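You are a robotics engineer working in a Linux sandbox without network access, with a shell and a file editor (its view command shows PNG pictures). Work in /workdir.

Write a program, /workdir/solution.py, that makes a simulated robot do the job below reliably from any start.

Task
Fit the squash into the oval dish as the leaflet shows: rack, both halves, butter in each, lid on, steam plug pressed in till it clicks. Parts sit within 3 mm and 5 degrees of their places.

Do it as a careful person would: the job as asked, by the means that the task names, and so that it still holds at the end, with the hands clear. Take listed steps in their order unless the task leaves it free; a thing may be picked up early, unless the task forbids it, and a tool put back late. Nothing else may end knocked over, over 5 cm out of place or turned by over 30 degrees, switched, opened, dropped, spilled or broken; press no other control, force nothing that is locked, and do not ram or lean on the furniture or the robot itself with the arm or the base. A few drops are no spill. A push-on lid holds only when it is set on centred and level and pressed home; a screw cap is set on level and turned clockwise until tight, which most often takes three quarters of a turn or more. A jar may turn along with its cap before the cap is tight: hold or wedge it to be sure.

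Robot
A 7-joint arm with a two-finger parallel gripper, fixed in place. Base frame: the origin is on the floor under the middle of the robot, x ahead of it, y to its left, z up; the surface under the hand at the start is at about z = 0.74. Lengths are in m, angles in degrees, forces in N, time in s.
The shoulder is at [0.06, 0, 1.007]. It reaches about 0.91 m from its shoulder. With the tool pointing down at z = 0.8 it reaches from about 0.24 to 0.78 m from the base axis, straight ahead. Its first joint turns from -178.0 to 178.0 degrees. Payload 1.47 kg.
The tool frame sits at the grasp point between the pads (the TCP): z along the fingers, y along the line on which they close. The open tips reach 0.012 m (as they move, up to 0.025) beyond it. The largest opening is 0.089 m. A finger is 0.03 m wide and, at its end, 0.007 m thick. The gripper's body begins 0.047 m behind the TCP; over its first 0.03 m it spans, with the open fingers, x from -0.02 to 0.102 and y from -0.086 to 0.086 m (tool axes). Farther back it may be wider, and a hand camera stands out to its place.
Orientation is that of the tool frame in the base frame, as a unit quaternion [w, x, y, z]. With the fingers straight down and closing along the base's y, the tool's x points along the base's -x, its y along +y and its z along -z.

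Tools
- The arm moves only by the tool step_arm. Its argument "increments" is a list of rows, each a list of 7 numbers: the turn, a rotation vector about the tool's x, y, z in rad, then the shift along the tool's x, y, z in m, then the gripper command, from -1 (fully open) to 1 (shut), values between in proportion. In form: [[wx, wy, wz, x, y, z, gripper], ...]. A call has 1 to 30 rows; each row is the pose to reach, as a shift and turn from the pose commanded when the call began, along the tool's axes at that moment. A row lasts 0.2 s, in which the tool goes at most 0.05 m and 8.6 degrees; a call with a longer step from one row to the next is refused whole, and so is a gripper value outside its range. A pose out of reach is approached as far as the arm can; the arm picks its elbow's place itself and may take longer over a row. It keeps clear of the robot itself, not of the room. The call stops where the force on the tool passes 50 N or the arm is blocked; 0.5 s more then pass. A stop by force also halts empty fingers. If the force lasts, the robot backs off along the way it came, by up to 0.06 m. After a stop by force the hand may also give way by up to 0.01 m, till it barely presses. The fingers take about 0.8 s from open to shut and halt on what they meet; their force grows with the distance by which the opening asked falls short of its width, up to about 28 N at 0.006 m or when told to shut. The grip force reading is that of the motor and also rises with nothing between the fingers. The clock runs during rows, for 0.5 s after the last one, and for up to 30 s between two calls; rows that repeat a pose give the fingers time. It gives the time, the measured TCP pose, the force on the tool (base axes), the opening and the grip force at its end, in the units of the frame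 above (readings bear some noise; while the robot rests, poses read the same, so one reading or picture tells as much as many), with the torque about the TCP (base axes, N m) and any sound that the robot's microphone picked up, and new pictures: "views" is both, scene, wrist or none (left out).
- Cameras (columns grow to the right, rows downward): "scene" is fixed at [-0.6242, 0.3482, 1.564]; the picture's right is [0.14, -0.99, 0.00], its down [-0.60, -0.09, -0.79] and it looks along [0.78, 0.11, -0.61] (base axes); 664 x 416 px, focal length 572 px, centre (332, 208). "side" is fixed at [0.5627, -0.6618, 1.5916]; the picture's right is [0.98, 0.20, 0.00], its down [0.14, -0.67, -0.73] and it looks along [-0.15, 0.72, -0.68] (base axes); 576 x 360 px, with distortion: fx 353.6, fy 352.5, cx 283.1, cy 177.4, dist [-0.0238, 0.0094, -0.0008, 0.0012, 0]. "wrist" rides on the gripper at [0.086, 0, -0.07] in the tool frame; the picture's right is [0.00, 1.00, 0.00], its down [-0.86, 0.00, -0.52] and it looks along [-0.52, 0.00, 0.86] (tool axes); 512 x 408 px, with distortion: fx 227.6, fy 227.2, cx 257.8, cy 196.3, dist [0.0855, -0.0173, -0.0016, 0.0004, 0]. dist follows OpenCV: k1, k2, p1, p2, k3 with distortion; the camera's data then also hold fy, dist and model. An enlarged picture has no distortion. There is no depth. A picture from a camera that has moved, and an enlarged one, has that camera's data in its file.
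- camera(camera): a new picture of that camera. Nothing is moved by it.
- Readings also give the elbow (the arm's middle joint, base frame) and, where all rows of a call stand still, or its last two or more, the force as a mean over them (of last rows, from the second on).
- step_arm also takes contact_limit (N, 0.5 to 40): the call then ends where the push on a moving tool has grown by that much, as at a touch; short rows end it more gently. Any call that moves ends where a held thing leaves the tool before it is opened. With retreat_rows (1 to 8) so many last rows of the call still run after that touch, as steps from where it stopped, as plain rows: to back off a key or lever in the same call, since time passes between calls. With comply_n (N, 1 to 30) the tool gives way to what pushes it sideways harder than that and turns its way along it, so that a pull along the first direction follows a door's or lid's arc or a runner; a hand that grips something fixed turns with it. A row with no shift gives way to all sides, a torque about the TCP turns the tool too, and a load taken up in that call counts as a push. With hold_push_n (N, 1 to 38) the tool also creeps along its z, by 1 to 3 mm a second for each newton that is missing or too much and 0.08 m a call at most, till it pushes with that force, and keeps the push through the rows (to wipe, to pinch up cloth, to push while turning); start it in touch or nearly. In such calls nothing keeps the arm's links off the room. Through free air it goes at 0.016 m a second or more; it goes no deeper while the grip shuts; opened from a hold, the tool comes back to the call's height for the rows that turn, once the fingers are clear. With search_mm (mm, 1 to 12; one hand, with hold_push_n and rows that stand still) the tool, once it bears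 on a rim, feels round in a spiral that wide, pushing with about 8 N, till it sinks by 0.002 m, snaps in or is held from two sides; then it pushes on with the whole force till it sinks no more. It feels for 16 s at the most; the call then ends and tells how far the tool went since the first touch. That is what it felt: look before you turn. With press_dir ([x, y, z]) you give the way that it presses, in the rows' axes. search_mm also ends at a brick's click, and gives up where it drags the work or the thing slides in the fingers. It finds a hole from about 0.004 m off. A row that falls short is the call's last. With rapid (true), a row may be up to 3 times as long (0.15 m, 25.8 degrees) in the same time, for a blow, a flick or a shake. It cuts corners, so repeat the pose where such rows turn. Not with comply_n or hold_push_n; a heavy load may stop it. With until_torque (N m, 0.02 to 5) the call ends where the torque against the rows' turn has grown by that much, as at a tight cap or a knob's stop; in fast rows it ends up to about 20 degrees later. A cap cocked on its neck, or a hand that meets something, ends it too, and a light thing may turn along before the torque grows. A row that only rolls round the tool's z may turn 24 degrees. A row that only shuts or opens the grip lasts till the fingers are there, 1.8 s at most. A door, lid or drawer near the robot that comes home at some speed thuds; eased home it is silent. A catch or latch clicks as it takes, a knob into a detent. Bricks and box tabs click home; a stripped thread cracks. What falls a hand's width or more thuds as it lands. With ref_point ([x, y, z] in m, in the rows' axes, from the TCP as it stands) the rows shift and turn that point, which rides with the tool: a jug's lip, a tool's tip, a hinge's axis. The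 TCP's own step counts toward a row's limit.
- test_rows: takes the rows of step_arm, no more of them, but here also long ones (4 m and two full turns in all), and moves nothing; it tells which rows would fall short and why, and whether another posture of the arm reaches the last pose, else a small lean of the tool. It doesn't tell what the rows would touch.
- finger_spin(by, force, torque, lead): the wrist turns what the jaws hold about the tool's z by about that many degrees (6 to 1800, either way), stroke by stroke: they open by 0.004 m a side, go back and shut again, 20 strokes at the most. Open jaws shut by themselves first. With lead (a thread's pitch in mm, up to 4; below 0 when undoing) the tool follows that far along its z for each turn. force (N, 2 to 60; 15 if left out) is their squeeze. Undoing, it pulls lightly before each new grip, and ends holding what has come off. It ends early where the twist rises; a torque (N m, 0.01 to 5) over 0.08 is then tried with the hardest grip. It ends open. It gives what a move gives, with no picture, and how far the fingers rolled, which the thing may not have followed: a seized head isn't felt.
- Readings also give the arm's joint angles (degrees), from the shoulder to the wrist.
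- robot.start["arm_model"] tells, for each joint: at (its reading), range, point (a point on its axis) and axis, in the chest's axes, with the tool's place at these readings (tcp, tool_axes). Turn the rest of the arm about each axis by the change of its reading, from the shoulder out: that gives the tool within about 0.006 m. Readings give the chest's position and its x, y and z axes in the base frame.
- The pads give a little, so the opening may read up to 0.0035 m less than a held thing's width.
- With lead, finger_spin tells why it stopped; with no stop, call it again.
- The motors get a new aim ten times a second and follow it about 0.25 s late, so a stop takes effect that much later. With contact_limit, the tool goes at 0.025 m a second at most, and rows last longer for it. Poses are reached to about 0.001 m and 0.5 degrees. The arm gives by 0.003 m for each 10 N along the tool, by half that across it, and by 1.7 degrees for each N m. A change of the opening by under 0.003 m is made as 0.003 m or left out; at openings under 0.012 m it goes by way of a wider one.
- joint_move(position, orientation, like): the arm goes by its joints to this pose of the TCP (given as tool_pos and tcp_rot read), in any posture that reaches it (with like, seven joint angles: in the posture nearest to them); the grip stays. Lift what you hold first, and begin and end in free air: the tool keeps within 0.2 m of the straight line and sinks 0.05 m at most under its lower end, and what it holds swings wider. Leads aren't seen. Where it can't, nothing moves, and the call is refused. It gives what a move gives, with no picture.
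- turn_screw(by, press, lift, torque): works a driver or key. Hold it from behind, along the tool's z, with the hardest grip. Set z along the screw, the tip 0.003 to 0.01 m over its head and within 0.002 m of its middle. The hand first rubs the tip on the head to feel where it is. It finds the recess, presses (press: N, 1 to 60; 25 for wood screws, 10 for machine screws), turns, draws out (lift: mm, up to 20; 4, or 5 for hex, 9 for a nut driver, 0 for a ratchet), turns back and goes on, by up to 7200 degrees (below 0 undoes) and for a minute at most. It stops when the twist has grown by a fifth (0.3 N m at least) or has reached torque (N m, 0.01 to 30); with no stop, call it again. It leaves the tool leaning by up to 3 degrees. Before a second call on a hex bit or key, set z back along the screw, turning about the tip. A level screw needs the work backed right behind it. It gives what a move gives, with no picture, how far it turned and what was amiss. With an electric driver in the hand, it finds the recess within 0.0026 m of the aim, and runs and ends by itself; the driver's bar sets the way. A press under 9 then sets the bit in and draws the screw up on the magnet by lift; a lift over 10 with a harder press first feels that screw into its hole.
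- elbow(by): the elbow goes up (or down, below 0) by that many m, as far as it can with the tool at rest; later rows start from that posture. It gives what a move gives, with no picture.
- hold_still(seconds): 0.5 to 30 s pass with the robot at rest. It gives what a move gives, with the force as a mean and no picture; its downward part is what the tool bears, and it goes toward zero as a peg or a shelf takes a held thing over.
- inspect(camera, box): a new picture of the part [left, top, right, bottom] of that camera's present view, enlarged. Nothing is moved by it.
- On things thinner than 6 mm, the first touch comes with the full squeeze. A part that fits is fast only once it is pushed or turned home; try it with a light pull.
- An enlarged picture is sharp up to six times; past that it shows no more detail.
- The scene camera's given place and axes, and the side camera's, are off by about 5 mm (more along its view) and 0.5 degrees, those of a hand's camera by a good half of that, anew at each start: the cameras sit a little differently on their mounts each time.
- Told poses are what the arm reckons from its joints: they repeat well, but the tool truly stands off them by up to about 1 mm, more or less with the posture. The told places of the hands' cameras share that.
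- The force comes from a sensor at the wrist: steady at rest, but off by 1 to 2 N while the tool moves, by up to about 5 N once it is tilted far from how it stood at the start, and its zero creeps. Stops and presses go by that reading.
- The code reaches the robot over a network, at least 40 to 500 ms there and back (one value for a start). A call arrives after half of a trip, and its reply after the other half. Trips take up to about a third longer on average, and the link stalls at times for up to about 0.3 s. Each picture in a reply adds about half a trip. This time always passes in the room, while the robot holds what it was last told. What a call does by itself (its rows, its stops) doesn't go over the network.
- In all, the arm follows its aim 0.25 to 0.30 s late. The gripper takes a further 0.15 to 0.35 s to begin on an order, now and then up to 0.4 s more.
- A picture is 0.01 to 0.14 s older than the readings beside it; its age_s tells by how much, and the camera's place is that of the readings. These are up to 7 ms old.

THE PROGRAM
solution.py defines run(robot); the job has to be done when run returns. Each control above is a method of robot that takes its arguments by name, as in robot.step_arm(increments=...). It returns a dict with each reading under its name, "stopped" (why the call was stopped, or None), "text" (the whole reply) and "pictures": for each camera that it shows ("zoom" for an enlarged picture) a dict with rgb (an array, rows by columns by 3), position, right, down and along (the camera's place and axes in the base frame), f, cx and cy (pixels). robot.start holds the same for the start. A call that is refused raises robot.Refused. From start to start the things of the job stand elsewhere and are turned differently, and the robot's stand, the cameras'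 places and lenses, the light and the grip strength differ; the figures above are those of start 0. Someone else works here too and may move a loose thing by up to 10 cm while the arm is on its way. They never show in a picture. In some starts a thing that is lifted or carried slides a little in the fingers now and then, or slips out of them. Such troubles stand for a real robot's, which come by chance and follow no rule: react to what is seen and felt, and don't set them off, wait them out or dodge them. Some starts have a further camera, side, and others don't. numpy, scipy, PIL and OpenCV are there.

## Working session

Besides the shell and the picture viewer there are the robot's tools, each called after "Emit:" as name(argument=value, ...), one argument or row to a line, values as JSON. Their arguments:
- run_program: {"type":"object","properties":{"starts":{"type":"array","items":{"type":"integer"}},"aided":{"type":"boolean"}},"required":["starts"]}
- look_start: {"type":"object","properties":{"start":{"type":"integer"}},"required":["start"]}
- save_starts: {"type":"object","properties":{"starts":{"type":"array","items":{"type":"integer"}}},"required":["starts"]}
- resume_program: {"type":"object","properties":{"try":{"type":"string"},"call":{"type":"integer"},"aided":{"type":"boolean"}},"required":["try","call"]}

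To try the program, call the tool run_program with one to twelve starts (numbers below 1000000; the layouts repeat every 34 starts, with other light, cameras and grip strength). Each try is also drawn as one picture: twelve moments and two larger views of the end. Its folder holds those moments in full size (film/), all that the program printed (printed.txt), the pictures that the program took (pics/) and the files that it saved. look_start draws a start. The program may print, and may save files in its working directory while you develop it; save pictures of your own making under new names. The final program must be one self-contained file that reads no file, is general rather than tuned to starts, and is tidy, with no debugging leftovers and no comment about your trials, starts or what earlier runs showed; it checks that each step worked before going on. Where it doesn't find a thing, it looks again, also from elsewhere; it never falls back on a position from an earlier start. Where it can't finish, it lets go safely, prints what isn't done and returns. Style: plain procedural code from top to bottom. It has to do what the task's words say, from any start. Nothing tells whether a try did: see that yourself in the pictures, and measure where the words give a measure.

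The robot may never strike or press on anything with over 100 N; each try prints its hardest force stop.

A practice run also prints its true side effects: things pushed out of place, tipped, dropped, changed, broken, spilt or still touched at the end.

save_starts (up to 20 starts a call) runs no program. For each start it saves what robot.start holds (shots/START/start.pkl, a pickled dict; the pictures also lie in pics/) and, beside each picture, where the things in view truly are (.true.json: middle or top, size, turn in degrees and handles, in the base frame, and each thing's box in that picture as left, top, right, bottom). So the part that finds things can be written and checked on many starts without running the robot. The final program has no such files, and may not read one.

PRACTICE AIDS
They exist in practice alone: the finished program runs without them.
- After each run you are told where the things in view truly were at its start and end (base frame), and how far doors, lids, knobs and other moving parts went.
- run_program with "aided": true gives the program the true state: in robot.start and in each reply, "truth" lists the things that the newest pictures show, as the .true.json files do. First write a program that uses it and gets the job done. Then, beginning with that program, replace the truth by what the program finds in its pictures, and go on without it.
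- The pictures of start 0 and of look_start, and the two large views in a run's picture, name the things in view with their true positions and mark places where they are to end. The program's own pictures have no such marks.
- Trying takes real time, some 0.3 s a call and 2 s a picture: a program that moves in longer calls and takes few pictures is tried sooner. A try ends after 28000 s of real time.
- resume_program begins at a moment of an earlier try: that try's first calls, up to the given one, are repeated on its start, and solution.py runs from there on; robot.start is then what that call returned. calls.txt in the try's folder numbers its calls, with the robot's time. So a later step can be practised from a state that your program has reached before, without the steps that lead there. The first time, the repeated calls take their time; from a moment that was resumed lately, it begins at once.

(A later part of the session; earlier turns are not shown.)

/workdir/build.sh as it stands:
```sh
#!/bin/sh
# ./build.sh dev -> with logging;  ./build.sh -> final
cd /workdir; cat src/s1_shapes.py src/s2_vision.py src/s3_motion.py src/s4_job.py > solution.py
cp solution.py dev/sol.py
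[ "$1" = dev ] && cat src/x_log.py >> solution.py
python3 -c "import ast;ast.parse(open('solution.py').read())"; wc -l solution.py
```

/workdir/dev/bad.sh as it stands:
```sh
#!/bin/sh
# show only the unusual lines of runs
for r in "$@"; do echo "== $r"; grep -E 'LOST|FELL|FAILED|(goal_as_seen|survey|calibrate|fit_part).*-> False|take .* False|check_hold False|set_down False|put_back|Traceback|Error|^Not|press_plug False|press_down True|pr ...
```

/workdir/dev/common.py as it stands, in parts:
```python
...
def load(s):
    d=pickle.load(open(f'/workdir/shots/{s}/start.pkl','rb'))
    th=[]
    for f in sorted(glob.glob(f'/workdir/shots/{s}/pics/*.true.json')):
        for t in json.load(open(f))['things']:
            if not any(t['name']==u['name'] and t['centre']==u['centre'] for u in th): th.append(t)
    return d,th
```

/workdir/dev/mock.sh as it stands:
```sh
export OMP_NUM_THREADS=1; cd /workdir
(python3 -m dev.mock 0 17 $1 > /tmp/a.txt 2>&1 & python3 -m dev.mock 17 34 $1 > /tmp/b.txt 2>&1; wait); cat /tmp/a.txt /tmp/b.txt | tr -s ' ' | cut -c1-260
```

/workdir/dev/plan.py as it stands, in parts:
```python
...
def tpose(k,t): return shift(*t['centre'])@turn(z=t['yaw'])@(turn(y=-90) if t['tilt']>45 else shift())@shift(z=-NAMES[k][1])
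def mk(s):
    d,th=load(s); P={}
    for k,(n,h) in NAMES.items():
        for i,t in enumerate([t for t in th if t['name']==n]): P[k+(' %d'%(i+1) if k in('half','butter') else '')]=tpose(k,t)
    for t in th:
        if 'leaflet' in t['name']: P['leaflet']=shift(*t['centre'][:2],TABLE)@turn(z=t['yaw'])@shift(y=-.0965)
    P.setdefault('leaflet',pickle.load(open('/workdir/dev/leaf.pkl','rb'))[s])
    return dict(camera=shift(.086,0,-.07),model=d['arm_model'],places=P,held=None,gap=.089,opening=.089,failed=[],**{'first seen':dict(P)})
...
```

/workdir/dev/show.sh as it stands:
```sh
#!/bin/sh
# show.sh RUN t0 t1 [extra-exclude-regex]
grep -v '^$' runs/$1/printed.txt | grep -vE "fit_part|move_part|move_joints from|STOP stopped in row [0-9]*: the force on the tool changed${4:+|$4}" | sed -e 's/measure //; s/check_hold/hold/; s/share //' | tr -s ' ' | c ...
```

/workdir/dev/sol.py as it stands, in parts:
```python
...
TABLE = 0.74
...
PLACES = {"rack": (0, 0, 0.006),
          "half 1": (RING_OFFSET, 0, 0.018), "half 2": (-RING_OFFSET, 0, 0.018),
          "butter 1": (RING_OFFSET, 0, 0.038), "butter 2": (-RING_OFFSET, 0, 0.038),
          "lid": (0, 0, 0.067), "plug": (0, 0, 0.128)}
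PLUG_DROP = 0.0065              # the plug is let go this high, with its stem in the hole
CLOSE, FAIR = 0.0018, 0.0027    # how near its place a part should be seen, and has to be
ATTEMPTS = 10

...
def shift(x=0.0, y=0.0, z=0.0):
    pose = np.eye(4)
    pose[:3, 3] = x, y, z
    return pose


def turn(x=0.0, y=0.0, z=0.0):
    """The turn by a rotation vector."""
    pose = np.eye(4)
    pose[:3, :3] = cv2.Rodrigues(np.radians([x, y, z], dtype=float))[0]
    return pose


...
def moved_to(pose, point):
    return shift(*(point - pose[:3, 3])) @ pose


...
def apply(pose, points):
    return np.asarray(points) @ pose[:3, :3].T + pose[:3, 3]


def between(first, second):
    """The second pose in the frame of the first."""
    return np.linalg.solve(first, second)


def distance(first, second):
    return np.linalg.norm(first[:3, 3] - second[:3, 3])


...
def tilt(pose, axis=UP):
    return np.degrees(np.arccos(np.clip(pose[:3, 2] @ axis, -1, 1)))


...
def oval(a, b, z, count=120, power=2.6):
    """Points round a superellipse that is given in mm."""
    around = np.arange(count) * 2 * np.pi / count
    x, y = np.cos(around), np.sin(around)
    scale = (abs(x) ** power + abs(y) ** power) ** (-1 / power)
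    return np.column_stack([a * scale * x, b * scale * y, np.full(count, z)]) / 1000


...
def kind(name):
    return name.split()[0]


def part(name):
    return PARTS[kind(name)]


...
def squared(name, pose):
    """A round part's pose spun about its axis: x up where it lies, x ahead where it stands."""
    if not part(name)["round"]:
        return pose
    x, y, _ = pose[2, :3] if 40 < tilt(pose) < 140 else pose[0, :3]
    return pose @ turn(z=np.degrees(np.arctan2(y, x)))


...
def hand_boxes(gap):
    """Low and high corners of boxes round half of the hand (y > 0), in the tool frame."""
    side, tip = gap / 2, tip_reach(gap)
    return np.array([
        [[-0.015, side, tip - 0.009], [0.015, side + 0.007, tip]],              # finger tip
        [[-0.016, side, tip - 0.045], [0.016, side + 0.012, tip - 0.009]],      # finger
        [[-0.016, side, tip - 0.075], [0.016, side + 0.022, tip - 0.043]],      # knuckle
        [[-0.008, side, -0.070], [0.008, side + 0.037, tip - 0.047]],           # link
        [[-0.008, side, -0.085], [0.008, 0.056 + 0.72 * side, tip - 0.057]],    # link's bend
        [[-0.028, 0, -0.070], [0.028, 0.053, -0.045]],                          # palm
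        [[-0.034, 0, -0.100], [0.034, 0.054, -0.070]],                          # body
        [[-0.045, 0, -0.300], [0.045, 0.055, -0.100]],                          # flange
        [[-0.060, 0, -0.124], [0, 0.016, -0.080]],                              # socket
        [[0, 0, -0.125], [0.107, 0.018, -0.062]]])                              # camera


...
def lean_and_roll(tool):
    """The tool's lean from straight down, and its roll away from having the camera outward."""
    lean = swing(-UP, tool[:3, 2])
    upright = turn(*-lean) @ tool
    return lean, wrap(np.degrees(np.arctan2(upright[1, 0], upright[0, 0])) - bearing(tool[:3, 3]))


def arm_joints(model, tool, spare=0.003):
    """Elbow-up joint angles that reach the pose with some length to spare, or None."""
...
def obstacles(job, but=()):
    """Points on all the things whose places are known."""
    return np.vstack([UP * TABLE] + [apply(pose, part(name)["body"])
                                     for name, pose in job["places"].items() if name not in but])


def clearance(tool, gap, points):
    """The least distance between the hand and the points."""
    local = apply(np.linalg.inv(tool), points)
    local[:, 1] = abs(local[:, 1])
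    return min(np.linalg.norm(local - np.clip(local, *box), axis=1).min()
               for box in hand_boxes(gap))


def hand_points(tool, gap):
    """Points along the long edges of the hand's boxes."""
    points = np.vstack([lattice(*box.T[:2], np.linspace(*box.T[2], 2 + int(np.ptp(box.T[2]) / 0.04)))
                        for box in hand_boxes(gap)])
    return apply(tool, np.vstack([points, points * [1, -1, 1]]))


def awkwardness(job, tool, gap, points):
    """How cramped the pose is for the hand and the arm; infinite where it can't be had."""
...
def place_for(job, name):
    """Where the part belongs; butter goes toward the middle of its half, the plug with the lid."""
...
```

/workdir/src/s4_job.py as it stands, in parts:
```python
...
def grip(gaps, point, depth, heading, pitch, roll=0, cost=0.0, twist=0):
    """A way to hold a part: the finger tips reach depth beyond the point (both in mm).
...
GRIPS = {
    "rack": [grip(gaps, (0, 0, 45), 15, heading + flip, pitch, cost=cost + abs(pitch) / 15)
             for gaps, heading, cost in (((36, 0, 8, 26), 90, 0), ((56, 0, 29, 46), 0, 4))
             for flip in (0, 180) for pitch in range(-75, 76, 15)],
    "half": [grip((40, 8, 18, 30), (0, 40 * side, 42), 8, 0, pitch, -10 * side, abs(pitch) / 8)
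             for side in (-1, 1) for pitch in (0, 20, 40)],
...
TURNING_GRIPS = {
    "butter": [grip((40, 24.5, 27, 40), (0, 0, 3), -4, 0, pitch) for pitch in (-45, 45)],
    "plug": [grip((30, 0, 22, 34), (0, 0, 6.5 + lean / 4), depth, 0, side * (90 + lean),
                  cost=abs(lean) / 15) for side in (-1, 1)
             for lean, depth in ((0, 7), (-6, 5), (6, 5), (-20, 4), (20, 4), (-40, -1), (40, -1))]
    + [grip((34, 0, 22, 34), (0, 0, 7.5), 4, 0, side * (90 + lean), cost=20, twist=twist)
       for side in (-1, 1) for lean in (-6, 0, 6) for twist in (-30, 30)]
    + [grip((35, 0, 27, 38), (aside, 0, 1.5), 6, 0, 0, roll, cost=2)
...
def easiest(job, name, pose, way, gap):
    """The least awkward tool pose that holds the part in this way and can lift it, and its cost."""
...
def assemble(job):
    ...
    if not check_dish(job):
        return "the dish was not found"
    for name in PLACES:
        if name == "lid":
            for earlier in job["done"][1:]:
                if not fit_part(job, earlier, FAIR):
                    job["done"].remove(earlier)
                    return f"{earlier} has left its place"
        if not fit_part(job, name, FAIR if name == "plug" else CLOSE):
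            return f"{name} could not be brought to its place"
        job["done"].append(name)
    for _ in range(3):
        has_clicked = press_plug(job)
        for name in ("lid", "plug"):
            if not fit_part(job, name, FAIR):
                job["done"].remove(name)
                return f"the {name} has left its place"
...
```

```bash
cd /workdir; export OMP_NUM_THREADS=1; for r in runs/01[3567]_*; do grep -q '^Done' $r/printed.txt && echo "$(basename $r) $(grep 'in_place lid True' $r/printed.txt | sed 's/.*off//' | tr -d '\n' | tr -s ' ') $(grep 'plan_move lid' $r/printed.txt | tail -1 | sed 's/.*lean/lean/')"; done; python3 -m dev.plan 13 14; grep 'plan_move plug take' runs/015_start13/printed.txt | tail -3
```

```text
013_start1  [-0.3 -0.2 0. ] [-0.3 -0.2 0. ] [-0.4 -0.3 0. ] [-0.4 -0.3 0. ] lean 14 roll 16 w 39
013_start2  [0.1 1.1 0. ] [0.1 1.1 0. ] [0.1 1.3 0. ] [0.1 1.3 0. ] lean 14 roll 42 w 39
013_start3  [-0.5 0.7 0. ] [-0.5 0.7 0. ] [-0.8 0.3 0. ] [-0.8 0.3 0. ] lean 14 roll -9 w 39
013_start7  [-0.3 0.5 0. ] [-0.3 0.5 0. ] [ 0.4 -0.3 0. ] [ 0.4 -0.3 0. ] lean 14 roll -20 w 39
013_start8  [0.2 0.9 0.1] [0.2 0.9 0.1] [0.4 0.6 0.1] [0.4 0.6 0.1] lean 14 roll 31 w 39
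015_start10  [ 0.6 -0. 0.1] [ 0.6 -0. 0.1] [0.3 0. 0.1] [0.3 0. 0.1] lean 0 roll -4 w 39
015_start12  [-0.6 0.4 0.1] [-0.6 0.4 0.1] [-0.2 0.3 0.1] [-0.2 0.3 0.1] lean 0 roll 12 w 39
015_start13  [-0.1 1. 0. ] [-0.1 1. 0. ] [-0.8 1.2 0. ] [-0.8 1.2 0. ] lean 0 roll 3 w 39
015_start14  [ 0.7 -0.2 -0. ] [ 0.7 -0.2 -0. ] [ 0.2 0.2 -0. ] [ 0.2 0.2 -0. ] lean 0 roll 21 w 39
015_start15  [ 0.2 -0.4 0.1] [ 0.2 -0.4 0.1] [-0.1 0. 0.1] [-0.1 0. 0.1] lean 0 roll 31 w 39
015_start16  [-0.1 0.6 0.1] [-0.1 0.6 0.1] [0.2 0.7 0.1] [0.2 0.7 0.1] lean 0 roll -25 w 39
015_start17  [ 0.5 -0. 0. ] [ 0.5 -0. 0. ] [0.6 0.1 0. ] [0.6 0.1 0. ] lean 14 roll 24 w 39
015_start5  [0. 0.3 0.1] [0. 0.3 0.1] [1. 0.2 0.1] [1. 0.2 0.1] lean 0 roll -14 w 39
016_start14  [ 0.3 0.2 -0. ] [ 0.3 0.2 -0. ] [ 0.5 1. -0. ] [ 0.5 1. -0. ] lean 0 roll 36 w 39
016_start19  [-0.8 -0.1 0.1] [-0.8 -0.1 0.1] [-1.2 0.5 0.1] [-1.2 0.5 0.1] lean 0 roll -14 w 39
016_start20  [-0.1 0.3 0. ] [-0.1 0.3 0. ] [-0. 0.4 0. ] [-0. 0.4 0. ] lean 14 roll -27 w 39
016_start21  [0.3 0.4 0.1] [0.3 0.4 0.1] [0.4 0.4 0.1] [0.4 0.4 0.1] lean 0 roll -11 w 39
016_start22  [1.4 1. 0.1] [1.4 1. 0.1] [0.9 0.9 0.1] [0.9 0.9 0.1] lean 0 roll -36 w 39
016_start23  [0.9 0.1 0. ] [0.9 0.1 0. ] [ 1.8 -0.4 0. ] [ 1.8 -0.4 0. ] lean 0 roll -38 w 39
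016_start5  [0. 0.8 0.1] [0. 0.8 0.1] [-0.1 1.1 0.1] [-0.1 1.1 0.1] lean 0 roll -14 w 39
017_start24  [ 1.4 -0.6 0. ] [ 1.4 -0.6 0. ] [ 1.3 -0.8 0. ] [ 1.3 -0.8 0. ] lean 0 roll 13 w 39
017_start25  [ 0.3 -0.5 0. ] [ 0.3 -0.5 0. ] [0. 0.1 0. ] [0. 0.1 0. ] lean 0 roll -12 w 39
017_start26  [ 0.1 -0.8 0.1] [ 0.1 -0.8 0.1] [ 0.2 -0.6 0.1] [ 0.2 -0.6 0.1] lean 0 roll 11 w 39
017_start28  [-0.9 -0.3 0.1] [-0.9 -0.3 0.1] [-1.1 -0.3 0.1] [-1.1 -0.3 0.1] lean 0 roll -33 w 39
017_start29  [-0.1 -0.2 0. ] [-0.1 -0.2 0. ] [-0.1 -0.5 0. ] [-0.1 -0.5 0. ] lean 0 roll 20 w 39
017_start30  [-0.1 0.2 0.1] [-0.1 0.2 0.1] [0.6 0.1 0.1] [0.6 0.1 0.1] lean 14 roll -21 w 39
017_start31  [ 1.5 -0.6 0. ] [ 1.5 -0.6 0. ] [ 2.1 -1.3 0. ] [ 2.1 -1.3 0. ] lean 42 roll 50 w 39
017_start6  [0.2 0.6 0.1] [0.2 0.6 0.1] [0.6 0.4 0.1] [0.6 0.4 0.1] lean 0 roll -33 w 39
13 | r 0/-55 0/3 | h 10/25 10/-39 | h 10/-4 10/45 | b 0/-24 0/9 | b 0/-36 0/-3 | l 0/-0 0/3 | p NONE DETOUR NONE 10s
 302.9   plan_move plug take [690.3 274.9 769.2] lean 8 roll 49 put [502.8 377.4 888. ] lean 82 roll 95 w 22
 302.9   plan_move plug take [567.5 498.6 771.7] lean 6 roll 5 put [569.4 140.5 771.7] lean 6 roll -30 w 22
 345.9   plan_move plug take [578.7 139.9 769.2] lean 8 roll -10 put [502.9 377.1 888. ] lean 82 roll 95 w 22
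```

```bash
cd /workdir; export OMP_NUM_THREADS=1; cat > /tmp/a.py <<'EOF'
import sys; sys.path.insert(0,'/workdir')
from dev.lg import *
job=mk(13); P=job['places']
for n in list(PLACES)[:-1]: P[n]=place_for(job,n)
pl=P['plug']; print('in leaflet',between(P['leaflet'],pl)[:3,2:].T*1e3,'in dish',between(P['dish'],pl)[:3,2:].T*1e3)
for w in GRIPS['plug']+TURNING_GRIPS['plug']:
    best=[]
    for spin in range(0,360,15):
        T=squared('plug',pl)@turn(z=spin)@w['tool']
        if hand_points(T,w['wide'])[:,2].min()<TABLE+.001: continue
        c={n:min(clearance(shift(z=h)@T,w['wide'],apply(P[n],part(n)['body'])) for h in (.003,.03)) for n in P if n!='plug'}
        n=min(c,key=c.get); best.append((arm_joints(job['model'],T,.008) is not None,round(c[n]*1e3,1),n,spin,round(180-tilt(T)),round(lean_and_roll(T)[1]),round(awkwardness(job,T,w['wide'],obstacles(job,['plug'])),1)))
    print(w['cost'],w['width'],max(best,default=None))
EOF
python3 /tmp/a.py | sed 's/np.float64//g'
```

```text
in leaflet [[-567.3  823.5    0. ]
 [ -51.2  -36.6   11. ]] in dish [[-559.2  829.     0. ]
 [ -19.7  128.2   11. ]]
0.0 0.022 (False, (0.0), 'leaflet', 0, 8, 34, inf)
0.0 0.022 (True, (0.0), 'lid', 0, 0, -146, inf)
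0.4 0.022 (False, (4.1), 'lid', 0, 6, -146, inf)
0.4 0.022 (True, (0.0), 'lid', 0, 6, -146, inf)
1.3333333333333333 0.022 (False, (1.8), 'leaflet', 0, 20, -146, inf)
1.3333333333333333 0.022 (True, (0.0), 'half 1', 0, 20, -146, inf)
2.6666666666666665 0.022 (False, (0.0), 'leaflet', 0, 40, -146, inf)
2.6666666666666665 0.022 (True, (0.0), 'rack', 0, 40, -145, inf)
0.0 0.022 (True, (0.0), 'lid', 180, 0, 34, inf)
0.4 0.022 (False, (0.0), 'leaflet', 180, 6, 34, inf)
0.4 0.022 (True, (0.0), 'lid', 180, 6, 34, inf)
1.3333333333333333 0.022 (False, (0.0), 'leaflet', 180, 20, 34, inf)
1.3333333333333333 0.022 (True, (0.0), 'lid', 180, 20, 34, inf)
2.6666666666666665 0.022 (False, (0.0), 'leaflet', 180, 40, 34, inf)
2.6666666666666665 0.022 (True, (0.0), 'half 1', 180, 40, 35, inf)
20 0.022 (False, (0.0), 'lid', 0, 6, -116, inf)
20 0.022 (False, (6.7), 'lid', 0, 6, -176, inf)
20 0.022 (True, (0.0), 'lid', 0, 0, -116, inf)
20 0.022 (False, (0.0), 'lid', 0, 0, -176, inf)
20 0.022 (True, (0.0), 'lid', 0, 6, -116, inf)
20 0.022 (False, (0.0), 'lid', 0, 6, -176, inf)
20 0.022 (False, (0.0), 'lid', 180, 6, 64, inf)
20 0.022 (False, (0.0), 'leaflet', 180, 6, 4, inf)
20 0.022 (True, (0.0), 'lid', 180, 0, 64, inf)
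20 0.022 (True, (0.0), 'leaflet', 180, 0, 4, inf)
20 0.022 (True, (0.0), 'lid', 180, 6, 64, inf)
20 0.022 (True, (0.0), 'leaflet', 180, 6, 4, inf)
2 0.027 (True, (0.0), 'lid', 270, 0, 125, inf)
2 0.027 (True, (0.0), 'lid', 90, 0, -56, inf)
2 0.027 (True, (0.0), 'lid', 270, 0, 124, inf)
2 0.027 (True, (0.0), 'lid', 90, 0, -55, inf)
3 0.022 None
3 0.022 None
```

```bash
cd /workdir; export OMP_NUM_THREADS=1
cat > /tmp/a.py <<'EOF'
import sys; sys.path.insert(0,'/workdir')
from dev.lg import *
out={}
for s in range(120):
    d,th=load(s); g=lambda n:[t for t in th if n in t['name']]
    if not(g('steam plug') and g('oval dish') and g('leaflet')): continue
    D=tpose('dish',g('oval dish')[0]); p=tpose('plug',g('steam plug')[0]); t=g('leaflet')[0]; L=shift(*t['centre'][:2],TABLE)@turn(z=t['yaw'])@shift(y=-.0965)
    dd=np.linalg.norm(apply(D,oval(143,91,0))[:,:2]-p[:2,3],axis=1).min(); q=between(L,p); e=between(L,D)
    out.setdefault(s%34,[]).append('%d: d%3.0f L(%4.0f,%4.0f)a%4.0f D(%3.0f,%4.0f)'%(s,dd*1e3,*q[:2,3]*1e3,np.degrees(np.arctan2(q[1,2],q[0,2])),*e[:2,3]*1e3))
for k in sorted(out): print(' | '.join(out[k][:3 if k in (13,18,27,0) else 1]))
EOF
python3 /tmp/a.py
```

```text
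0: d 59 L(-192,-296)a -28 D(-173,-148) | 34: d 59 L(-192,-296)a -28 D(-173,-148) | 68: d 59 L(-192,-296)a -28 D(-173,-148)
2: d 65 L(-113,-227)a 155 D( 50,-235)
4: d102 L(-107,-448)a-123 D( -4,-226)
42: d192 L(-366,-378)a -59 D(-95,-249)
19: d 53 L(  -0,-118)a 130 D( 37,-261)
65: d 73 L(-205,-347)a 108 D(-188,-183)
101: d 75 L( -13,-127)a-102 D(-140,-273)
```

```bash
cd /workdir; export OMP_NUM_THREADS=1; cat > /tmp/e.py <<'EOF'
import sys; sys.path.insert(0,'/workdir')
from dev.ed import *
rep('''        [[0, 0, -0.125], [0.107, 0.018, -0.062]]])                              # camera''',
'''        [[0, 0, -0.077], [0.102, 0.018, -0.065]],                               # camera's face
        [[0, 0, -0.125], [0.107, 0.018, -0.077]]])                              # camera''')
EOF
python3 /tmp/e.py; ./build.sh dev; cat > dev/plugmc.py <<'EOF'
from dev.lg import *
for s in range(int(sys.argv[1]),int(sys.argv[2])):
    job=mk(s); P=job['places']
    for n in list(PLACES)[:-1]: P[n]=place_for(job,n)
    p0=P['plug']; o=''
    for yaw in range(0,360,30):
        P['plug']=moved_to(turn(z=yaw)@p0,p0[:3,3])
        c=next((w['cost'] for w in sorted(TURNING_GRIPS['plug'],key=lambda w:w['cost']) if easiest(job,'plug',P['plug'],w,w['wide'])[0] is not None),None)
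        o+='X' if c is None else 't' if c>10 else '.'
    dd=np.linalg.norm(apply(P['dish'],oval(143,91,0))[:,:2]-p0[:2,3],axis=1).min()
    if o!='.'*12: print(s,o,'dish %.0f'%(dd*1e3),'leaf',between(P['leaflet'],p0)[:2,3]*1e3,flush=True)
EOF
time (python3 -m dev.plugmc 0 17 & python3 -m dev.plugmc 17 34; wait)
```

```text
1498 solution.py
13 XXXXXXXXXXXX dish 38 leaf [-51.2 -36.6]
real	0m17.817s
user	0m28.996s
sys	0m0.555s
```

```bash
cd /workdir; export OMP_NUM_THREADS=1; cat > /tmp/b.py <<'EOF'
import sys; sys.path.insert(0,'/workdir')
from dev.lg import *
K=pickle.load(open('dev/first4.pkl','rb')); LF=pickle.load(open('dev/leaf.pkl','rb')); o=''
for r,ls in K.items():
    s=int(r.split('start')[1]); t=[t for l in ls for t in l['truth'] if 'leaflet' in t['name']]
    if not t: continue
    t=t[0]; L=shift(*t['centre'][:2],TABLE)@turn(z=t['yaw'])@shift(y=-.0965)
    if distance(L,LF[s])>.001: o+='%d:%s '%(s,np.round(between(L,LF[s])[:2,3]*1e3).astype(int))
    LF[s]=L
print(o); pickle.dump(LF,open('dev/leaf.pkl','wb'))
EOF
python3 /tmp/b.py; (python3 -m dev.plugmc 0 17 & python3 -m dev.plugmc 17 34; wait); python3 -m dev.plan 13 14; grep -n 'take plug' runs/015_start13/printed.txt | head -3 | cut -c1-120
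```

```text
1:[11 -5] 13:[  5 -15] 3:[13 -4] 7:[ -1 -11] 8:[-6 -4] 10:[-3 -6] 12:[ -2 -16] 14:[-2 -2] 15:[-13   3] 16:[-348  248] 17:[-3  8] 5:[21 10] 20:[ 8 -3] 21:[-12 -18] 22:[-2 10] 23:[-302  180] 18:[30 -9] 24:[-19 -25] 25:[2 1] 26:[2 0] 27:[ -1 -13] 28:[-5 -6] 29:[ 4 -2] 30:[2 3] 31:[-5 -7] 32:[-20  28] 33:[12 -4] 6:[-3 -4] 
13 tXXXt.tXXtt. dish 38 leaf [-46.5 -51.1]
13 | r 0/-55 0/3 | h 10/25 10/-39 | h 10/-4 10/45 | b 0/-24 0/9 | b 0/-36 0/-3 | l 0/-0 0/3 | p NONE DETOUR 6/4 6/-30 w22 room 9 6s
203: 309.9     measure take plug pics [75, 76] share 1.00 [566.7 495.1 751. ] tilt 90.0 ERR [ 1.7  0.1 -0. ] ttilt 90
204: 312.8     measure take plug pics [75, 77] share 0.94 [566.7 495.  751. ] tilt 90.0 ERR [ 1.7 -0.  -0. ] ttilt 90
205: 312.8     fit take plug pics [77] share 0.88 [566.7 496.  750.9] tilt 90.0 ERR [ 1.7  1.  -0.1] ttilt 90
```

```bash
cd /workdir; export OMP_NUM_THREADS=1; grep  'take plug [TF]' runs/015_start13/printed.txt runs/013_start13/printed.txt | cut -c1-90; cat > /tmp/e.py <<'EOF'
import sys; sys.path.insert(0,'/workdir')
from dev.ed import *
rep('''    + [grip((34, 0, 22, 34), (0, 0, 7.5), 4, 0, side * (90 + lean), cost=20, twist=twist)
       for side in (-1, 1) for lean in (-6, 0, 6) for twist in (-30, 30)]''',
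'''    + [grip((36, 0, 25, 36), (0, 0, 9 - abs(twist) / 10), 4, 0, side * (90 + lean),
            cost=15 + abs(twist) / 10, twist=twist)
       for side in (-1, 1) for lean in (-6, 0, 6) for twist in range(-60, 61, 15) if twist]''')
rep('''CLOSE, FAIR = 0.0018, 0.0027    # how near its place a part should be seen, and has to be
''','''FAIR = 0.0027                   # how near its place a part has to be seen, and should be
CLOSE = {"rack": 0.0018, "half": 0.0018, "butter": 0.0018, "lid": 0.0013, "plug": FAIR}
''')
rep('FAIR if name == "plug" else CLOSE)','CLOSE[kind(name)])')
EOF
python3 /tmp/e.py; ./build.sh dev; python3 -m dev.plugmc 13 14; python3 -m dev.plan 13 14; sh dev/mock.sh 3 | grep -E 'Not|SHORT|ASSERT|Trace|Error|room [0-9] '
```

```text
runs/015_start13/printed.txt: 315.1    take plug True gap 0.0241 grip 28.1 call 197 [38.6,
runs/015_start13/printed.txt: 356.9    take plug True gap 0.0215 grip 27.9 call 219 [20.5,
runs/013_start13/printed.txt: 318.7    take plug True gap 0.0241 grip 27.6 call 201 [37.4,
runs/013_start13/printed.txt: 354.7    take plug False gap 0.0304 grip 0.2 call 218 [15.1,
runs/013_start13/printed.txt: 373.2    take plug False gap 0.0304 grip 0.0 call 227 [13.4,
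runs/013_start13/printed.txt: 396.9    take plug True gap 0.0215 grip 27.4 call 240 [12.7,
runs/013_start13/printed.txt: 437.5    take plug True gap 0.0221 grip 28.2 call 263 [25.7,
runs/013_start13/printed.txt: 503.1    take plug True gap 0.0215 grip 27.9 call 296 [23.7,
runs/013_start13/printed.txt: 568.0    take plug False gap 0.032 grip 0.1 call 328 [22.6, 
runs/013_start13/printed.txt: 591.3    take plug False gap 0.032 grip 0.2 call 340 [21.5, 
1500 solution.py
13 ttXtt.ttXtt. dish 38 leaf [-46.5 -51.1]
13 | r 0/-55 0/3 | h 10/25 10/-39 | h 10/-4 10/45 | b 0/-24 0/9 | b 0/-36 0/-3 | l 0/-0 0/3 | p NONE DETOUR 6/4 6/-30 w25 room 8 7s
14 Not done: rack, half 1, half 2, butter 1, butter 2, lid, plug, click ( t62 jm3 [104 62 138 43 139 92 64] room 156 (None, 0) arm 290 r>0.90
26 Done t433 jm5 [ 69 54 129 22 123 70 31] room 8 (None, 6) arm 110 r>0.54 h>0.36 h>0.51 b>0.36 b>0.40 l>0.78 p>0.69 laid plug
28 Not done: rack, half 1, half 2, butter 1, butter 2, lid, plug, click ( t61 jm3 [115 59 141 44 144 93 43] room 94 (None, 0) arm 240 r>0.90
31 Done t419 jm5 [ 71 23 42 20 133 67 44] room 5 ('lid', 5) arm 185 r>0.69 h>0.51 h>0.63 b>0.54 b>0.50 l>0.88 jm from 132 None p>0.41 laid plug
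33 Done t430 jm6 [ 78 50 141 21 113 77 32] room 8 (None, 6) arm 126 r>0.77 h>0.35 h>0.68 b>0.40 b>0.44 l>0.58 p>0.70 laid plug
```

```bash
cd /workdir
./build.sh dev; ls runs | tail -3
```

```text
1500 solution.py
017_start32
017_start33
017_start6
```

Emit:
run_program(
  starts=[18,27,32,33,30,47,97,34],
  aided=true,
)

```text
start 18: the program ran to its end; ended at 433 s after 269 calls; force stops 0; side effects: none; picture: runs/022_start18/film.png
truly, at the start (base frame, m): oval dish middle [0.523, 0.457, 0.777], turned 49.0 degrees; steaming rack middle [0.775, 0.057, 0.77], turned 46.0 degrees; small squash half middle [0.555, 0.178, 0.765], turned 112.0 degrees; herb butter round middle [0.304, 0.481, 0.753], turned -46.0 degrees; small squash half middle [0.725, 0.328, 0.765], turned -1.0 degrees; herb butter round middle [0.34, 0.516, 0.753], turned -46.0 degrees; domed lid middle [0.18, 0.686, 0.77], turned -77.0 degrees; steam plug middle [0.377, 0.346, 0.751], turned -157.0 degrees; butter saucer middle [0.322, 0.499, 0.744], turned 44.0 degrees; plug stand middle [0.38, 0.574, 0.747], turned -45.0 degrees
truly, at the end (base frame, m): oval dish middle [0.523, 0.457, 0.777], turned 49.0 degrees; steaming rack middle [0.523, 0.457, 0.776], turned 50.0 degrees; small squash half middle [0.563, 0.504, 0.783], turned 99.0 degrees; herb butter round middle [0.564, 0.505, 0.787], turned -61.0 degrees; small squash half middle [0.482, 0.411, 0.783], turned 104.0 degrees; herb butter round middle [0.482, 0.41, 0.787], turned -75.0 degrees; domed lid middle [0.524, 0.456, 0.837], turned -129.0 degrees; steam plug middle [0.524, 0.456, 0.87], turned -48.0 degrees; plug stand middle [0.38, 0.574, 0.747], turned -45.0 degrees; butter saucer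 middle [0.322, 0.499, 0.744], turned 44.0 degrees; squash leaflet middle [0.739, 0.65, 0.873], turned -46.0 degrees

start 27: the program ran to its end; ended at 411 s after 274 calls; force stops 0; side effects: none; picture: runs/022_start27/film.png
truly, at the start (base frame, m): oval dish middle [0.452, 0.354, 0.777], turned -45.0 degrees; steaming rack middle [0.75, -0.003, 0.77], turned -71.0 degrees; small squash half middle [0.577, 0.141, 0.765], turned -47.0 degrees; herb butter round middle [0.203, 0.41, 0.753], turned -36.0 degrees; small squash half middle [0.709, 0.347, 0.765], turned -127.0 degrees; herb butter round middle [0.233, 0.45, 0.753], turned -36.0 degrees; domed lid middle [0.149, 0.695, 0.77], turned -68.0 degrees; steam plug middle [0.312, 0.463, 0.751], turned 132.0 degrees
truly, at the end (base frame, m): oval dish middle [0.453, 0.354, 0.777], turned -45.0 degrees; steaming rack middle [0.453, 0.353, 0.776], turned -45.0 degrees; small squash half middle [0.409, 0.397, 0.783], turned 28.0 degrees; herb butter round middle [0.496, 0.31, 0.787], turned -21.0 degrees; small squash half middle [0.496, 0.31, 0.783], turned 173.0 degrees; herb butter round middle [0.409, 0.397, 0.787], turned -21.0 degrees; domed lid middle [0.453, 0.353, 0.837], turned -44.0 degrees; steam plug middle [0.453, 0.353, 0.87], turned 131.0 degrees; plug stand middle [0.345, 0.539, 0.747], turned -45.0 degrees; butter saucer middle [0.218, 0.43, 0.744], turned 54.0 degrees

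start 32: the program ran to its end; ended at 592 s after 327 calls; force stops 0; side effects: none; picture: runs/022_start32/film.png
truly, at the start (base frame, m): oval dish middle [0.392, 0.367, 0.777], turned -44.0 degrees; steaming rack middle [0.737, 0.059, 0.77], turned 170.0 degrees; small squash half middle [0.467, 0.113, 0.765], turned -44.0 degrees; herb butter round middle [0.194, 0.448, 0.753], turned -40.0 degrees; small squash half middle [0.572, 0.225, 0.765], turned 22.0 degrees; herb butter round middle [0.226, 0.486, 0.753], turned -40.0 degrees; domed lid middle [0.134, 0.665, 0.77], turned 63.0 degrees; steam plug middle [0.254, 0.268, 0.751], turned -114.0 degrees
truly, at the end (base frame, m): oval dish middle [0.392, 0.367, 0.777], turned -44.0 degrees; steaming rack middle [0.392, 0.368, 0.776], turned 136.0 degrees; small squash half middle [0.436, 0.324, 0.783], turned 3.0 degrees; herb butter round middle [0.437, 0.324, 0.787], turned -25.0 degrees; small squash half middle [0.347, 0.41, 0.783], turned 83.0 degrees; herb butter round middle [0.347, 0.41, 0.787], turned 5.0 degrees; domed lid middle [0.392, 0.366, 0.837], turned -46.0 degrees; steam plug middle [0.392, 0.366, 0.87], turned 153.0 degrees; butter saucer middle [0.21, 0.467, 0.744], turned 50.0 degrees; squash leaflet middle [0.628, 0.494, 0.873], turned -40.0 degrees; plug stand middle [0.274, 0.539, 0.747], turned -45.0 degrees

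start 33: the program ran to its end; ended at 597 s after 315 calls; force stops 0; side effects: none; picture: runs/022_start33/film.png
truly, at the start (base frame, m): oval dish middle [0.36, 0.342, 0.777], turned -39.0 degrees; steaming rack middle [0.744, 0.052, 0.77], turned -61.0 degrees; small squash half middle [0.473, 0.14, 0.765], turned 48.0 degrees; herb butter round middle [0.167, 0.467, 0.753], turned -64.0 degrees; small squash half middle [0.607, 0.234, 0.765], turned 129.0 degrees; herb butter round middle [0.212, 0.489, 0.753], turned -64.0 degrees; domed lid middle [0.063, 0.659, 0.77], turned 130.0 degrees; steam plug middle [0.549, 0.374, 0.751], turned 39.0 degrees
truly, at the end (base frame, m): oval dish middle [0.36, 0.342, 0.777], turned -39.0 degrees; steaming rack middle [0.359, 0.343, 0.776], turned -39.0 degrees; small squash half middle [0.407, 0.303, 0.783], turned 88.0 degrees; herb butter round middle [0.406, 0.302, 0.787], turned -154.0 degrees; small squash half middle [0.311, 0.382, 0.783], turned -137.0 degrees; herb butter round middle [0.311, 0.381, 0.787], turned -94.0 degrees; domed lid middle [0.36, 0.342, 0.837], turned 140.0 degrees; steam plug middle [0.36, 0.342, 0.87], turned -94.0 degrees; butter saucer middle [0.189, 0.478, 0.744], turned 26.0 degrees; plug stand middle [0.274, 0.539, 0.747], turned -45.0 degrees

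start 30: the program ran to its end; ended at 490 s after 284 calls; force stops 0; side effects: none; picture: runs/022_start30/film.png
truly, at the start (base frame, m): oval dish middle [0.493, 0.344, 0.777], turned -42.0 degrees; steaming rack middle [0.809, 0.025, 0.77], turned 34.0 degrees; small squash half middle [0.606, 0.146, 0.765], turned -37.0 degrees; herb butter round middle [0.315, 0.457, 0.753], turned -52.0 degrees; small squash half middle [0.717, 0.234, 0.765], turned -124.0 degrees; herb butter round middle [0.355, 0.488, 0.753], turned -52.0 degrees; domed lid middle [0.231, 0.693, 0.77], turned 26.0 degrees; steam plug middle [0.633, 0.469, 0.751], turned -30.0 degrees; butter saucer middle [0.335, 0.473, 0.744], turned 38.0 degrees; plug stand middle [0.416, 0.539, 0.747], turned -45.0 degrees
truly, at the end (base frame, m): oval dish middle [0.493, 0.344, 0.777], turned -42.0 degrees; steaming rack middle [0.493, 0.344, 0.776], turned -43.0 degrees; small squash half middle [0.448, 0.386, 0.783], turned -52.0 degrees; herb butter round middle [0.538, 0.302, 0.787], turned -112.0 degrees; small squash half middle [0.539, 0.303, 0.783], turned -153.0 degrees; herb butter round middle [0.448, 0.387, 0.787], turned -142.0 degrees; domed lid middle [0.495, 0.344, 0.837], turned -43.0 degrees; steam plug middle [0.495, 0.344, 0.87], turned 159.0 degrees; butter saucer middle [0.335, 0.473, 0.744], turned 38.0 degrees; plug stand middle [0.416, 0.539, 0.747], turned -45.0 degrees

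start 47: the program ran to its end; ended at 525 s after 301 calls; force stops 0; side effects: none; picture: runs/022_start47/film.png
truly, at the start (base frame, m): oval dish middle [0.488, 0.389, 0.777], turned -45.0 degrees; steaming rack middle [0.739, 0.084, 0.77], turned 42.0 degrees; small squash half middle [0.564, 0.14, 0.765], turned 120.0 degrees; herb butter round middle [0.245, 0.471, 0.753], turned -56.0 degrees; small squash half middle [0.684, 0.261, 0.765], turned -155.0 degrees; herb butter round middle [0.286, 0.499, 0.753], turned -56.0 degrees; domed lid middle [0.143, 0.696, 0.77], turned 173.0 degrees; steam plug middle [0.565, 0.495, 0.751], turned -101.0 degrees; butter saucer middle [0.265, 0.485, 0.744], turned 34.0 degrees
truly, at the end (base frame, m): oval dish middle [0.488, 0.389, 0.777], turned -45.0 degrees; steaming rack middle [0.489, 0.388, 0.776], turned 135.0 degrees; small squash half middle [0.444, 0.432, 0.783], turned -166.0 degrees; herb butter round middle [0.532, 0.346, 0.787], turned -41.0 degrees; small squash half middle [0.532, 0.346, 0.783], turned -170.0 degrees; herb butter round middle [0.444, 0.433, 0.787], turned -56.0 degrees; domed lid middle [0.488, 0.389, 0.837], turned 134.0 degrees; steam plug middle [0.488, 0.389, 0.87], turned -33.0 degrees; plug stand middle [0.38, 0.574, 0.747], turned -45.0 degrees; butter saucer middle [0.265, 0.485, 0.744], turned 34.0 degrees; squash leaflet middle [0.702, 0.565, 0.873], turned -45.0 degrees

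start 97: the program ran to its end; ended at 473 s after 290 calls; force stops 0; side effects: none; picture: runs/022_start97/film.png
truly, at the start (base frame, m): oval dish middle [0.375, 0.289, 0.777], turned -43.0 degrees; steaming rack middle [0.682, -0.036, 0.77], turned -131.0 degrees; small squash half middle [0.541, 0.072, 0.765], turned -11.0 degrees; herb butter round middle [0.136, 0.331, 0.753], turned -42.0 degrees; small squash half middle [0.633, 0.207, 0.765], turned 9.0 degrees; herb butter round middle [0.17, 0.368, 0.753], turned -42.0 degrees; domed lid middle [0.099, 0.611, 0.77], turned 143.0 degrees; steam plug middle [0.39, 0.494, 0.751], turned 147.0 degrees; plug stand middle [0.274, 0.468, 0.747], turned -45.0 degrees; butter saucer middle [0.153, 0.349, 0.744], turned 48.0 degrees
truly, at the end (base frame, m): oval dish middle [0.378, 0.285, 0.777], turned -44.0 degrees; steaming rack middle [0.376, 0.286, 0.776], turned -44.0 degrees; small squash half middle [0.333, 0.329, 0.783], turned 76.0 degrees; herb butter round middle [0.421, 0.243, 0.787], turned -73.0 degrees; small squash half middle [0.421, 0.243, 0.783], turned -7.0 degrees; herb butter round middle [0.333, 0.33, 0.787], turned -44.0 degrees; domed lid middle [0.377, 0.286, 0.837], turned 140.0 degrees; steam plug middle [0.377, 0.286, 0.87], turned 120.0 degrees; butter saucer middle [0.153, 0.349, 0.744], turned 48.0 degrees; plug stand middle [0.274, 0.468, 0.747], turned -45.0 degrees

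start 34: the program ran to its end; ended at 584 s after 359 calls; force stops 0; side effects: none; picture: runs/022_start34/film.png
truly, at the start (base frame, m): oval dish middle [0.338, 0.323, 0.777], turned -40.0 degrees; steaming rack middle [0.692, -0.069, 0.77], turned 153.0 degrees; small squash half middle [0.443, 0.058, 0.765], turned 136.0 degrees; herb butter round middle [0.139, 0.414, 0.753], turned -42.0 degrees; small squash half middle [0.53, 0.17, 0.765], turned -164.0 degrees; herb butter round middle [0.172, 0.451, 0.753], turned -42.0 degrees; domed lid middle [0.095, 0.668, 0.77], turned 146.0 degrees; steam plug middle [0.238, 0.211, 0.751], turned 117.0 degrees; squash leaflet middle [0.62, 0.424, 0.873], turned -35.0 degrees; plug stand middle [0.239, 0.503, 0.747], turned -45.0 degrees; butter saucer middle [0.155, 0.432, 0.744], turned 48.0 degrees
truly, at the end (base frame, m): oval dish middle [0.338, 0.323, 0.777], turned -40.0 degrees; steaming rack middle [0.338, 0.324, 0.776], turned 140.0 degrees; small squash half middle [0.385, 0.283, 0.783], turned 168.0 degrees; herb butter round middle [0.292, 0.362, 0.787], turned -1.0 degrees; small squash half middle [0.291, 0.361, 0.783], turned -89.0 degrees; herb butter round middle [0.385, 0.284, 0.787], turned -132.0 degrees; domed lid middle [0.338, 0.323, 0.837], turned 138.0 degrees; steam plug middle [0.359, 0.165, 0.754], turned -6.0 degrees; butter saucer middle [0.155, 0.432, 0.744], turned 48.0 degrees; squash leaflet middle [0.62, 0.424, 0.873], turned -35.0 degrees; plug stand middle [0.239, 0.503, 0.747], turned -45.0 degrees
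```

```bash
cd /workdir; N=14 W=130 sh dev/bad.sh 022_start18 022_start27 022_start32 022_start33 022_start30 022_start47 022_start97 022_start34 | grep -v BETTER; grep -h '^Done\|^Not' runs/022_*/printed.txt | cut -c1-60
```

```text
== 022_start18
== 022_start27
== 022_start32
 182.7 check_hold False pic 36 gap 0.03 LOST
 238.4 in_place half 2 False off [0.8 2. 0.1]
 537.0 press_down True depth 4.0 F [ 3.3 -2.4 -4.5]
== 022_start33
 145.1 check_hold False pic 27 gap 0.03 LOST
 233.0 check_hold False pic 44 gap 0.03 LOST
 470.8 take plug False gap 0.0344 grip 0.1 call 247 [28.9, 50.5, -10.1, 76.5, 51.7, 78.3, 49.9]
== 022_start30
== 022_start47
 151.6 in_place half 1 False off [2.1 1. 0.1]
== 022_start97
 340.0 in_place lid False off [0.2 5.6 0. ]
== 022_start34
 195.1 in_place half 2 False off [2.3 2.7 0.1]
 481.7 check_hold False pic 119 gap 0.034 LOST
 523.8 check_hold False pic 129 gap 0.034 LOST
 565.6 fit_part plug -> False
Not done: plug, click (plug could not be brought to its place).
Done: rack, halves, butter and lid are in place, and the plu
Done: rack, halves, butter and lid are in place, and the plu
Done: rack, halves, butter and lid are in place, and the plu
Done: rack, halves, butter and lid are in place, and the plu
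Done: rack, halves, butter and lid are in place, and the plu
Not done: plug, click (plug could not be brought to its plac
Done: rack, halves, butter and lid are in place, and the plu
Done: rack, halves, butter and lid are in place, and the plu
```

```bash
cd /workdir; W=140 sh dev/show.sh 022_start34 460 600 'fit_held|butter|locate lid|in_place' | awk '{k=$1$2$3; if(k!=p) print; p=k}' | head -40; echo; W=150 sh dev/show.sh 022_start97 290 345 'fit_held|take lid pics' | awk '{k=$1$2$3; if(k!=p) print; p=k}' | head -20
```

```text
 466.6 locate plug pics [116] 1.00 [695.5 -66.4 751. ] tilt 90.0 ERR [ 0.5 0.6 -0. ] ttilt 90
 466.6 plan_move plug take [707.5 -67.8 769.2] lean 8 roll -1 put [329.8 338.9 888. ] lean 82 roll -111 w 22
 472.3 take plug pics [116, 117] 1.00 [695.5 -66.5 751. ] tilt 90.0 ERR [ 0.5 0.5 -0. ] ttilt 90
 474.8 take plug pics [116, 118] 0.96 [695.5 -66.6 751. ] tilt 90.0 ERR [ 0.5 0.4 -0. ] ttilt 90
 474.8 fit take plug pics [118] 0.92 [695.7 -66.8 750.9] tilt 89.9 ERR [ 0.7 0.2 -0.1] ttilt 90
 476.8 fit take plug pics [119] 0.84 [696.2 -66.5 750.9] tilt 89.9 ERR [ 1.2 -0.5 -0.1] ttilt 90
 476.8 take plug True gap 0.0216 grip 27.9 call 301 [-0.6, 57.1, -9.4, 62.5, 8.5, 69.0, -3.2]
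 478.6 call 302 STOP stopped in row 5: the held thing left the tool; the commanded pose is now the measured one heard None F [0.0, 0.4, -0.4
 481.7 hold False pic 119 gap 0.034 LOST
 499.9 locate plug pics [123] 0.00 [695.3 -66.2 751. ] tilt 90.0 ERR [ 31.3 144.8 0. ] ttilt 90
 499.9 notice plug pics [124] 0.78 [ 668.5 -213.2 741.5] tilt 0.0 ERR [ 4.5 -2.2 -9.5] ttilt 90
 502.7 locate plug pics [125] 0.56 [ 667.2 -211.5 741.5] tilt 0.0 ERR [ 3.2 -0.5 -9.5] ttilt 90
 502.7 locate BETTER plug [ 664.4 -210.6 751. ] tilt 90.0 ERR [ 0.4 0.4 -0. ] ttilt 90
 502.7 plan_move plug take [ 675.8 -214.3 769.2] lean 8 roll 1 put [330. 339. 888.] lean 82 roll -111 w 22
 508.9 take plug pics [125, 126] 1.00 [ 664.5 -210.6 750.9] tilt 90.0 ERR [ 0.5 0.4 -0.1] ttilt 90
 511.4 take plug pics [125, 127] 0.94 [ 664.4 -210.7 750.9] tilt 90.0 ERR [ 0.4 0.3 -0.1] ttilt 90
 511.4 fit take plug pics [127] 0.87 [ 664.9 -211.1 750.9] tilt 89.9 ERR [ 0.9 -0.1 -0.1] ttilt 90
 513.6 fit take plug pics [128] 0.91 [ 665.1 -210.8 750.9] tilt 89.9 ERR [ 1.1 -0.8 -0.1] ttilt 90
 513.6 take plug True gap 0.022 grip 27.6 call 325 [-15.9, 57.3, -5.8, 61.7, 5.0, 69.3, -3.6]
 516.1 hold True pic 129 gap 0.022 [ 664.7 -210.4 840.5] tilt 89.8 ERR [ 1.7 -0.4 -0.5] ttilt 90 inhand [-10.5 -0. 19.8]
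 520.5 call 329 STOP stopped in row 5: the held thing left the tool; the commanded pose is now the measured one heard thud F [0.6, 0.8, -0.4
 523.8 hold False pic 129 gap 0.034 LOST
 540.6 locate plug pics [133] 0.00 [491. 73.8 751. ] tilt 90.0 ERR [132. -91.2 -3. ] ttilt 180
 559.5 notice plug pics [136] 1.00 [359.6 164.6 741.5] tilt 0.0 ERR [ 0.6 -0.4 -12.5] ttilt 180
 559.5 survey ['plug'] -> True
 565.6 locate plug pics [139] 1.00 [359.3 164.8 741.5] tilt 0.0 ERR [ 0.3 -0.2 -12.5] ttilt 180
 565.6 plan_move plug NONE

 290.7 locate lid pics [67] 0.84 [ 98.3 610.6 770.3] tilt 0.0 ERR [-0.7 -0.4 0.3] ttilt 0 dyaw 3.5
 290.7 fit_glass contrast 6.3 [ 98.3 610.6 770.3] tilt 0.0 ERR [-0.7 -0.4 0.3] ttilt 0 dyaw 0.5
 290.7 locate BETTER lid [ 98.3 610.6 770.3] tilt 0.0 ERR [-0.7 -0.4 0.3] ttilt 0 dyaw 0.5
 290.7 in_place lid False off [-276.1 321.6 -67. ]
 290.7 plan_move lid take [ 98.3 610.6 808.4] lean 0 roll -18 put [374.4 289. 875.4] lean 0 roll 20 w 39
 303.2 take lid True gap 0.0384 grip 27.6 call 179 [75.9, 38.1, 13.2, 91.0, -10.3, 52.2, 24.2]
 306.1 hold True pic 72 gap 0.0384 [ 98.8 611. 860.2] tilt 0.1 ERR [-0.2 -0. 0.2] ttilt 0 dyaw 1.5 inhand [ 0.2 -0.1 68.9]
 311.7 hold True pic 73 gap 0.0368 [373.8 289. 859.1] tilt 0.3 ERR [-0.2 0. 0.1] ttilt 1 dyaw 6.4 inhand [ 0.2 -0.1 68.9]
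 314.2 hold True pic 75 gap 0.0368 [375.1 289.7 849.5] tilt 0.4 ERR [0.1 0.7 0.5] ttilt 0 dyaw 6.9 inhand [ 0.2 -0.1 68.9]
 320.6 hold True pic 76 gap 0.0368 [374.4 288.7 848.6] tilt 0.4 ERR [-0.6 -0.3 0.6] ttilt 1 dyaw 7.1 inhand [ 0.2 -0.1 68.9]
 324.9 set_down True off [0.6 0.3 0.9] F [ 1.8 0.3 -2.7] [43.0, -1.0, -0.5, 134.2, 0.0, 46.5, -23.2]
 332.9 locate lid pics [77] 0.98 [377.2 292.3 837.3] tilt 0.0 ERR [-0.8 -0.7 -4.7] ttilt 2 dyaw -6.9
 335.2 locate butter 1 pics [78] 0.98 [332.3 330.1 787. ] tilt 0.0 ERR [-0.7 0.1 -0. ] ttilt 0
 337.7 locate butter 2 pics [79] 0.98 [420.5 243.2 787. ] tilt 0.0 ERR [-0.5 0.2 -0. ] ttilt 0
 340.0 locate lid pics [80] 0.97 [376.9 292.1 837.3] tilt 0.0 ERR [-1.1 -0.9 -4.7] ttilt 2 dyaw -6.9
 340.0 in_place lid False off [0.2 5.6 0. ]
 340.0 plan_move lid take [376.9 292.1 875.4] lean 0 roll 4 put [376.8 286.5 875.4] lean 0 roll 5 w 39
```

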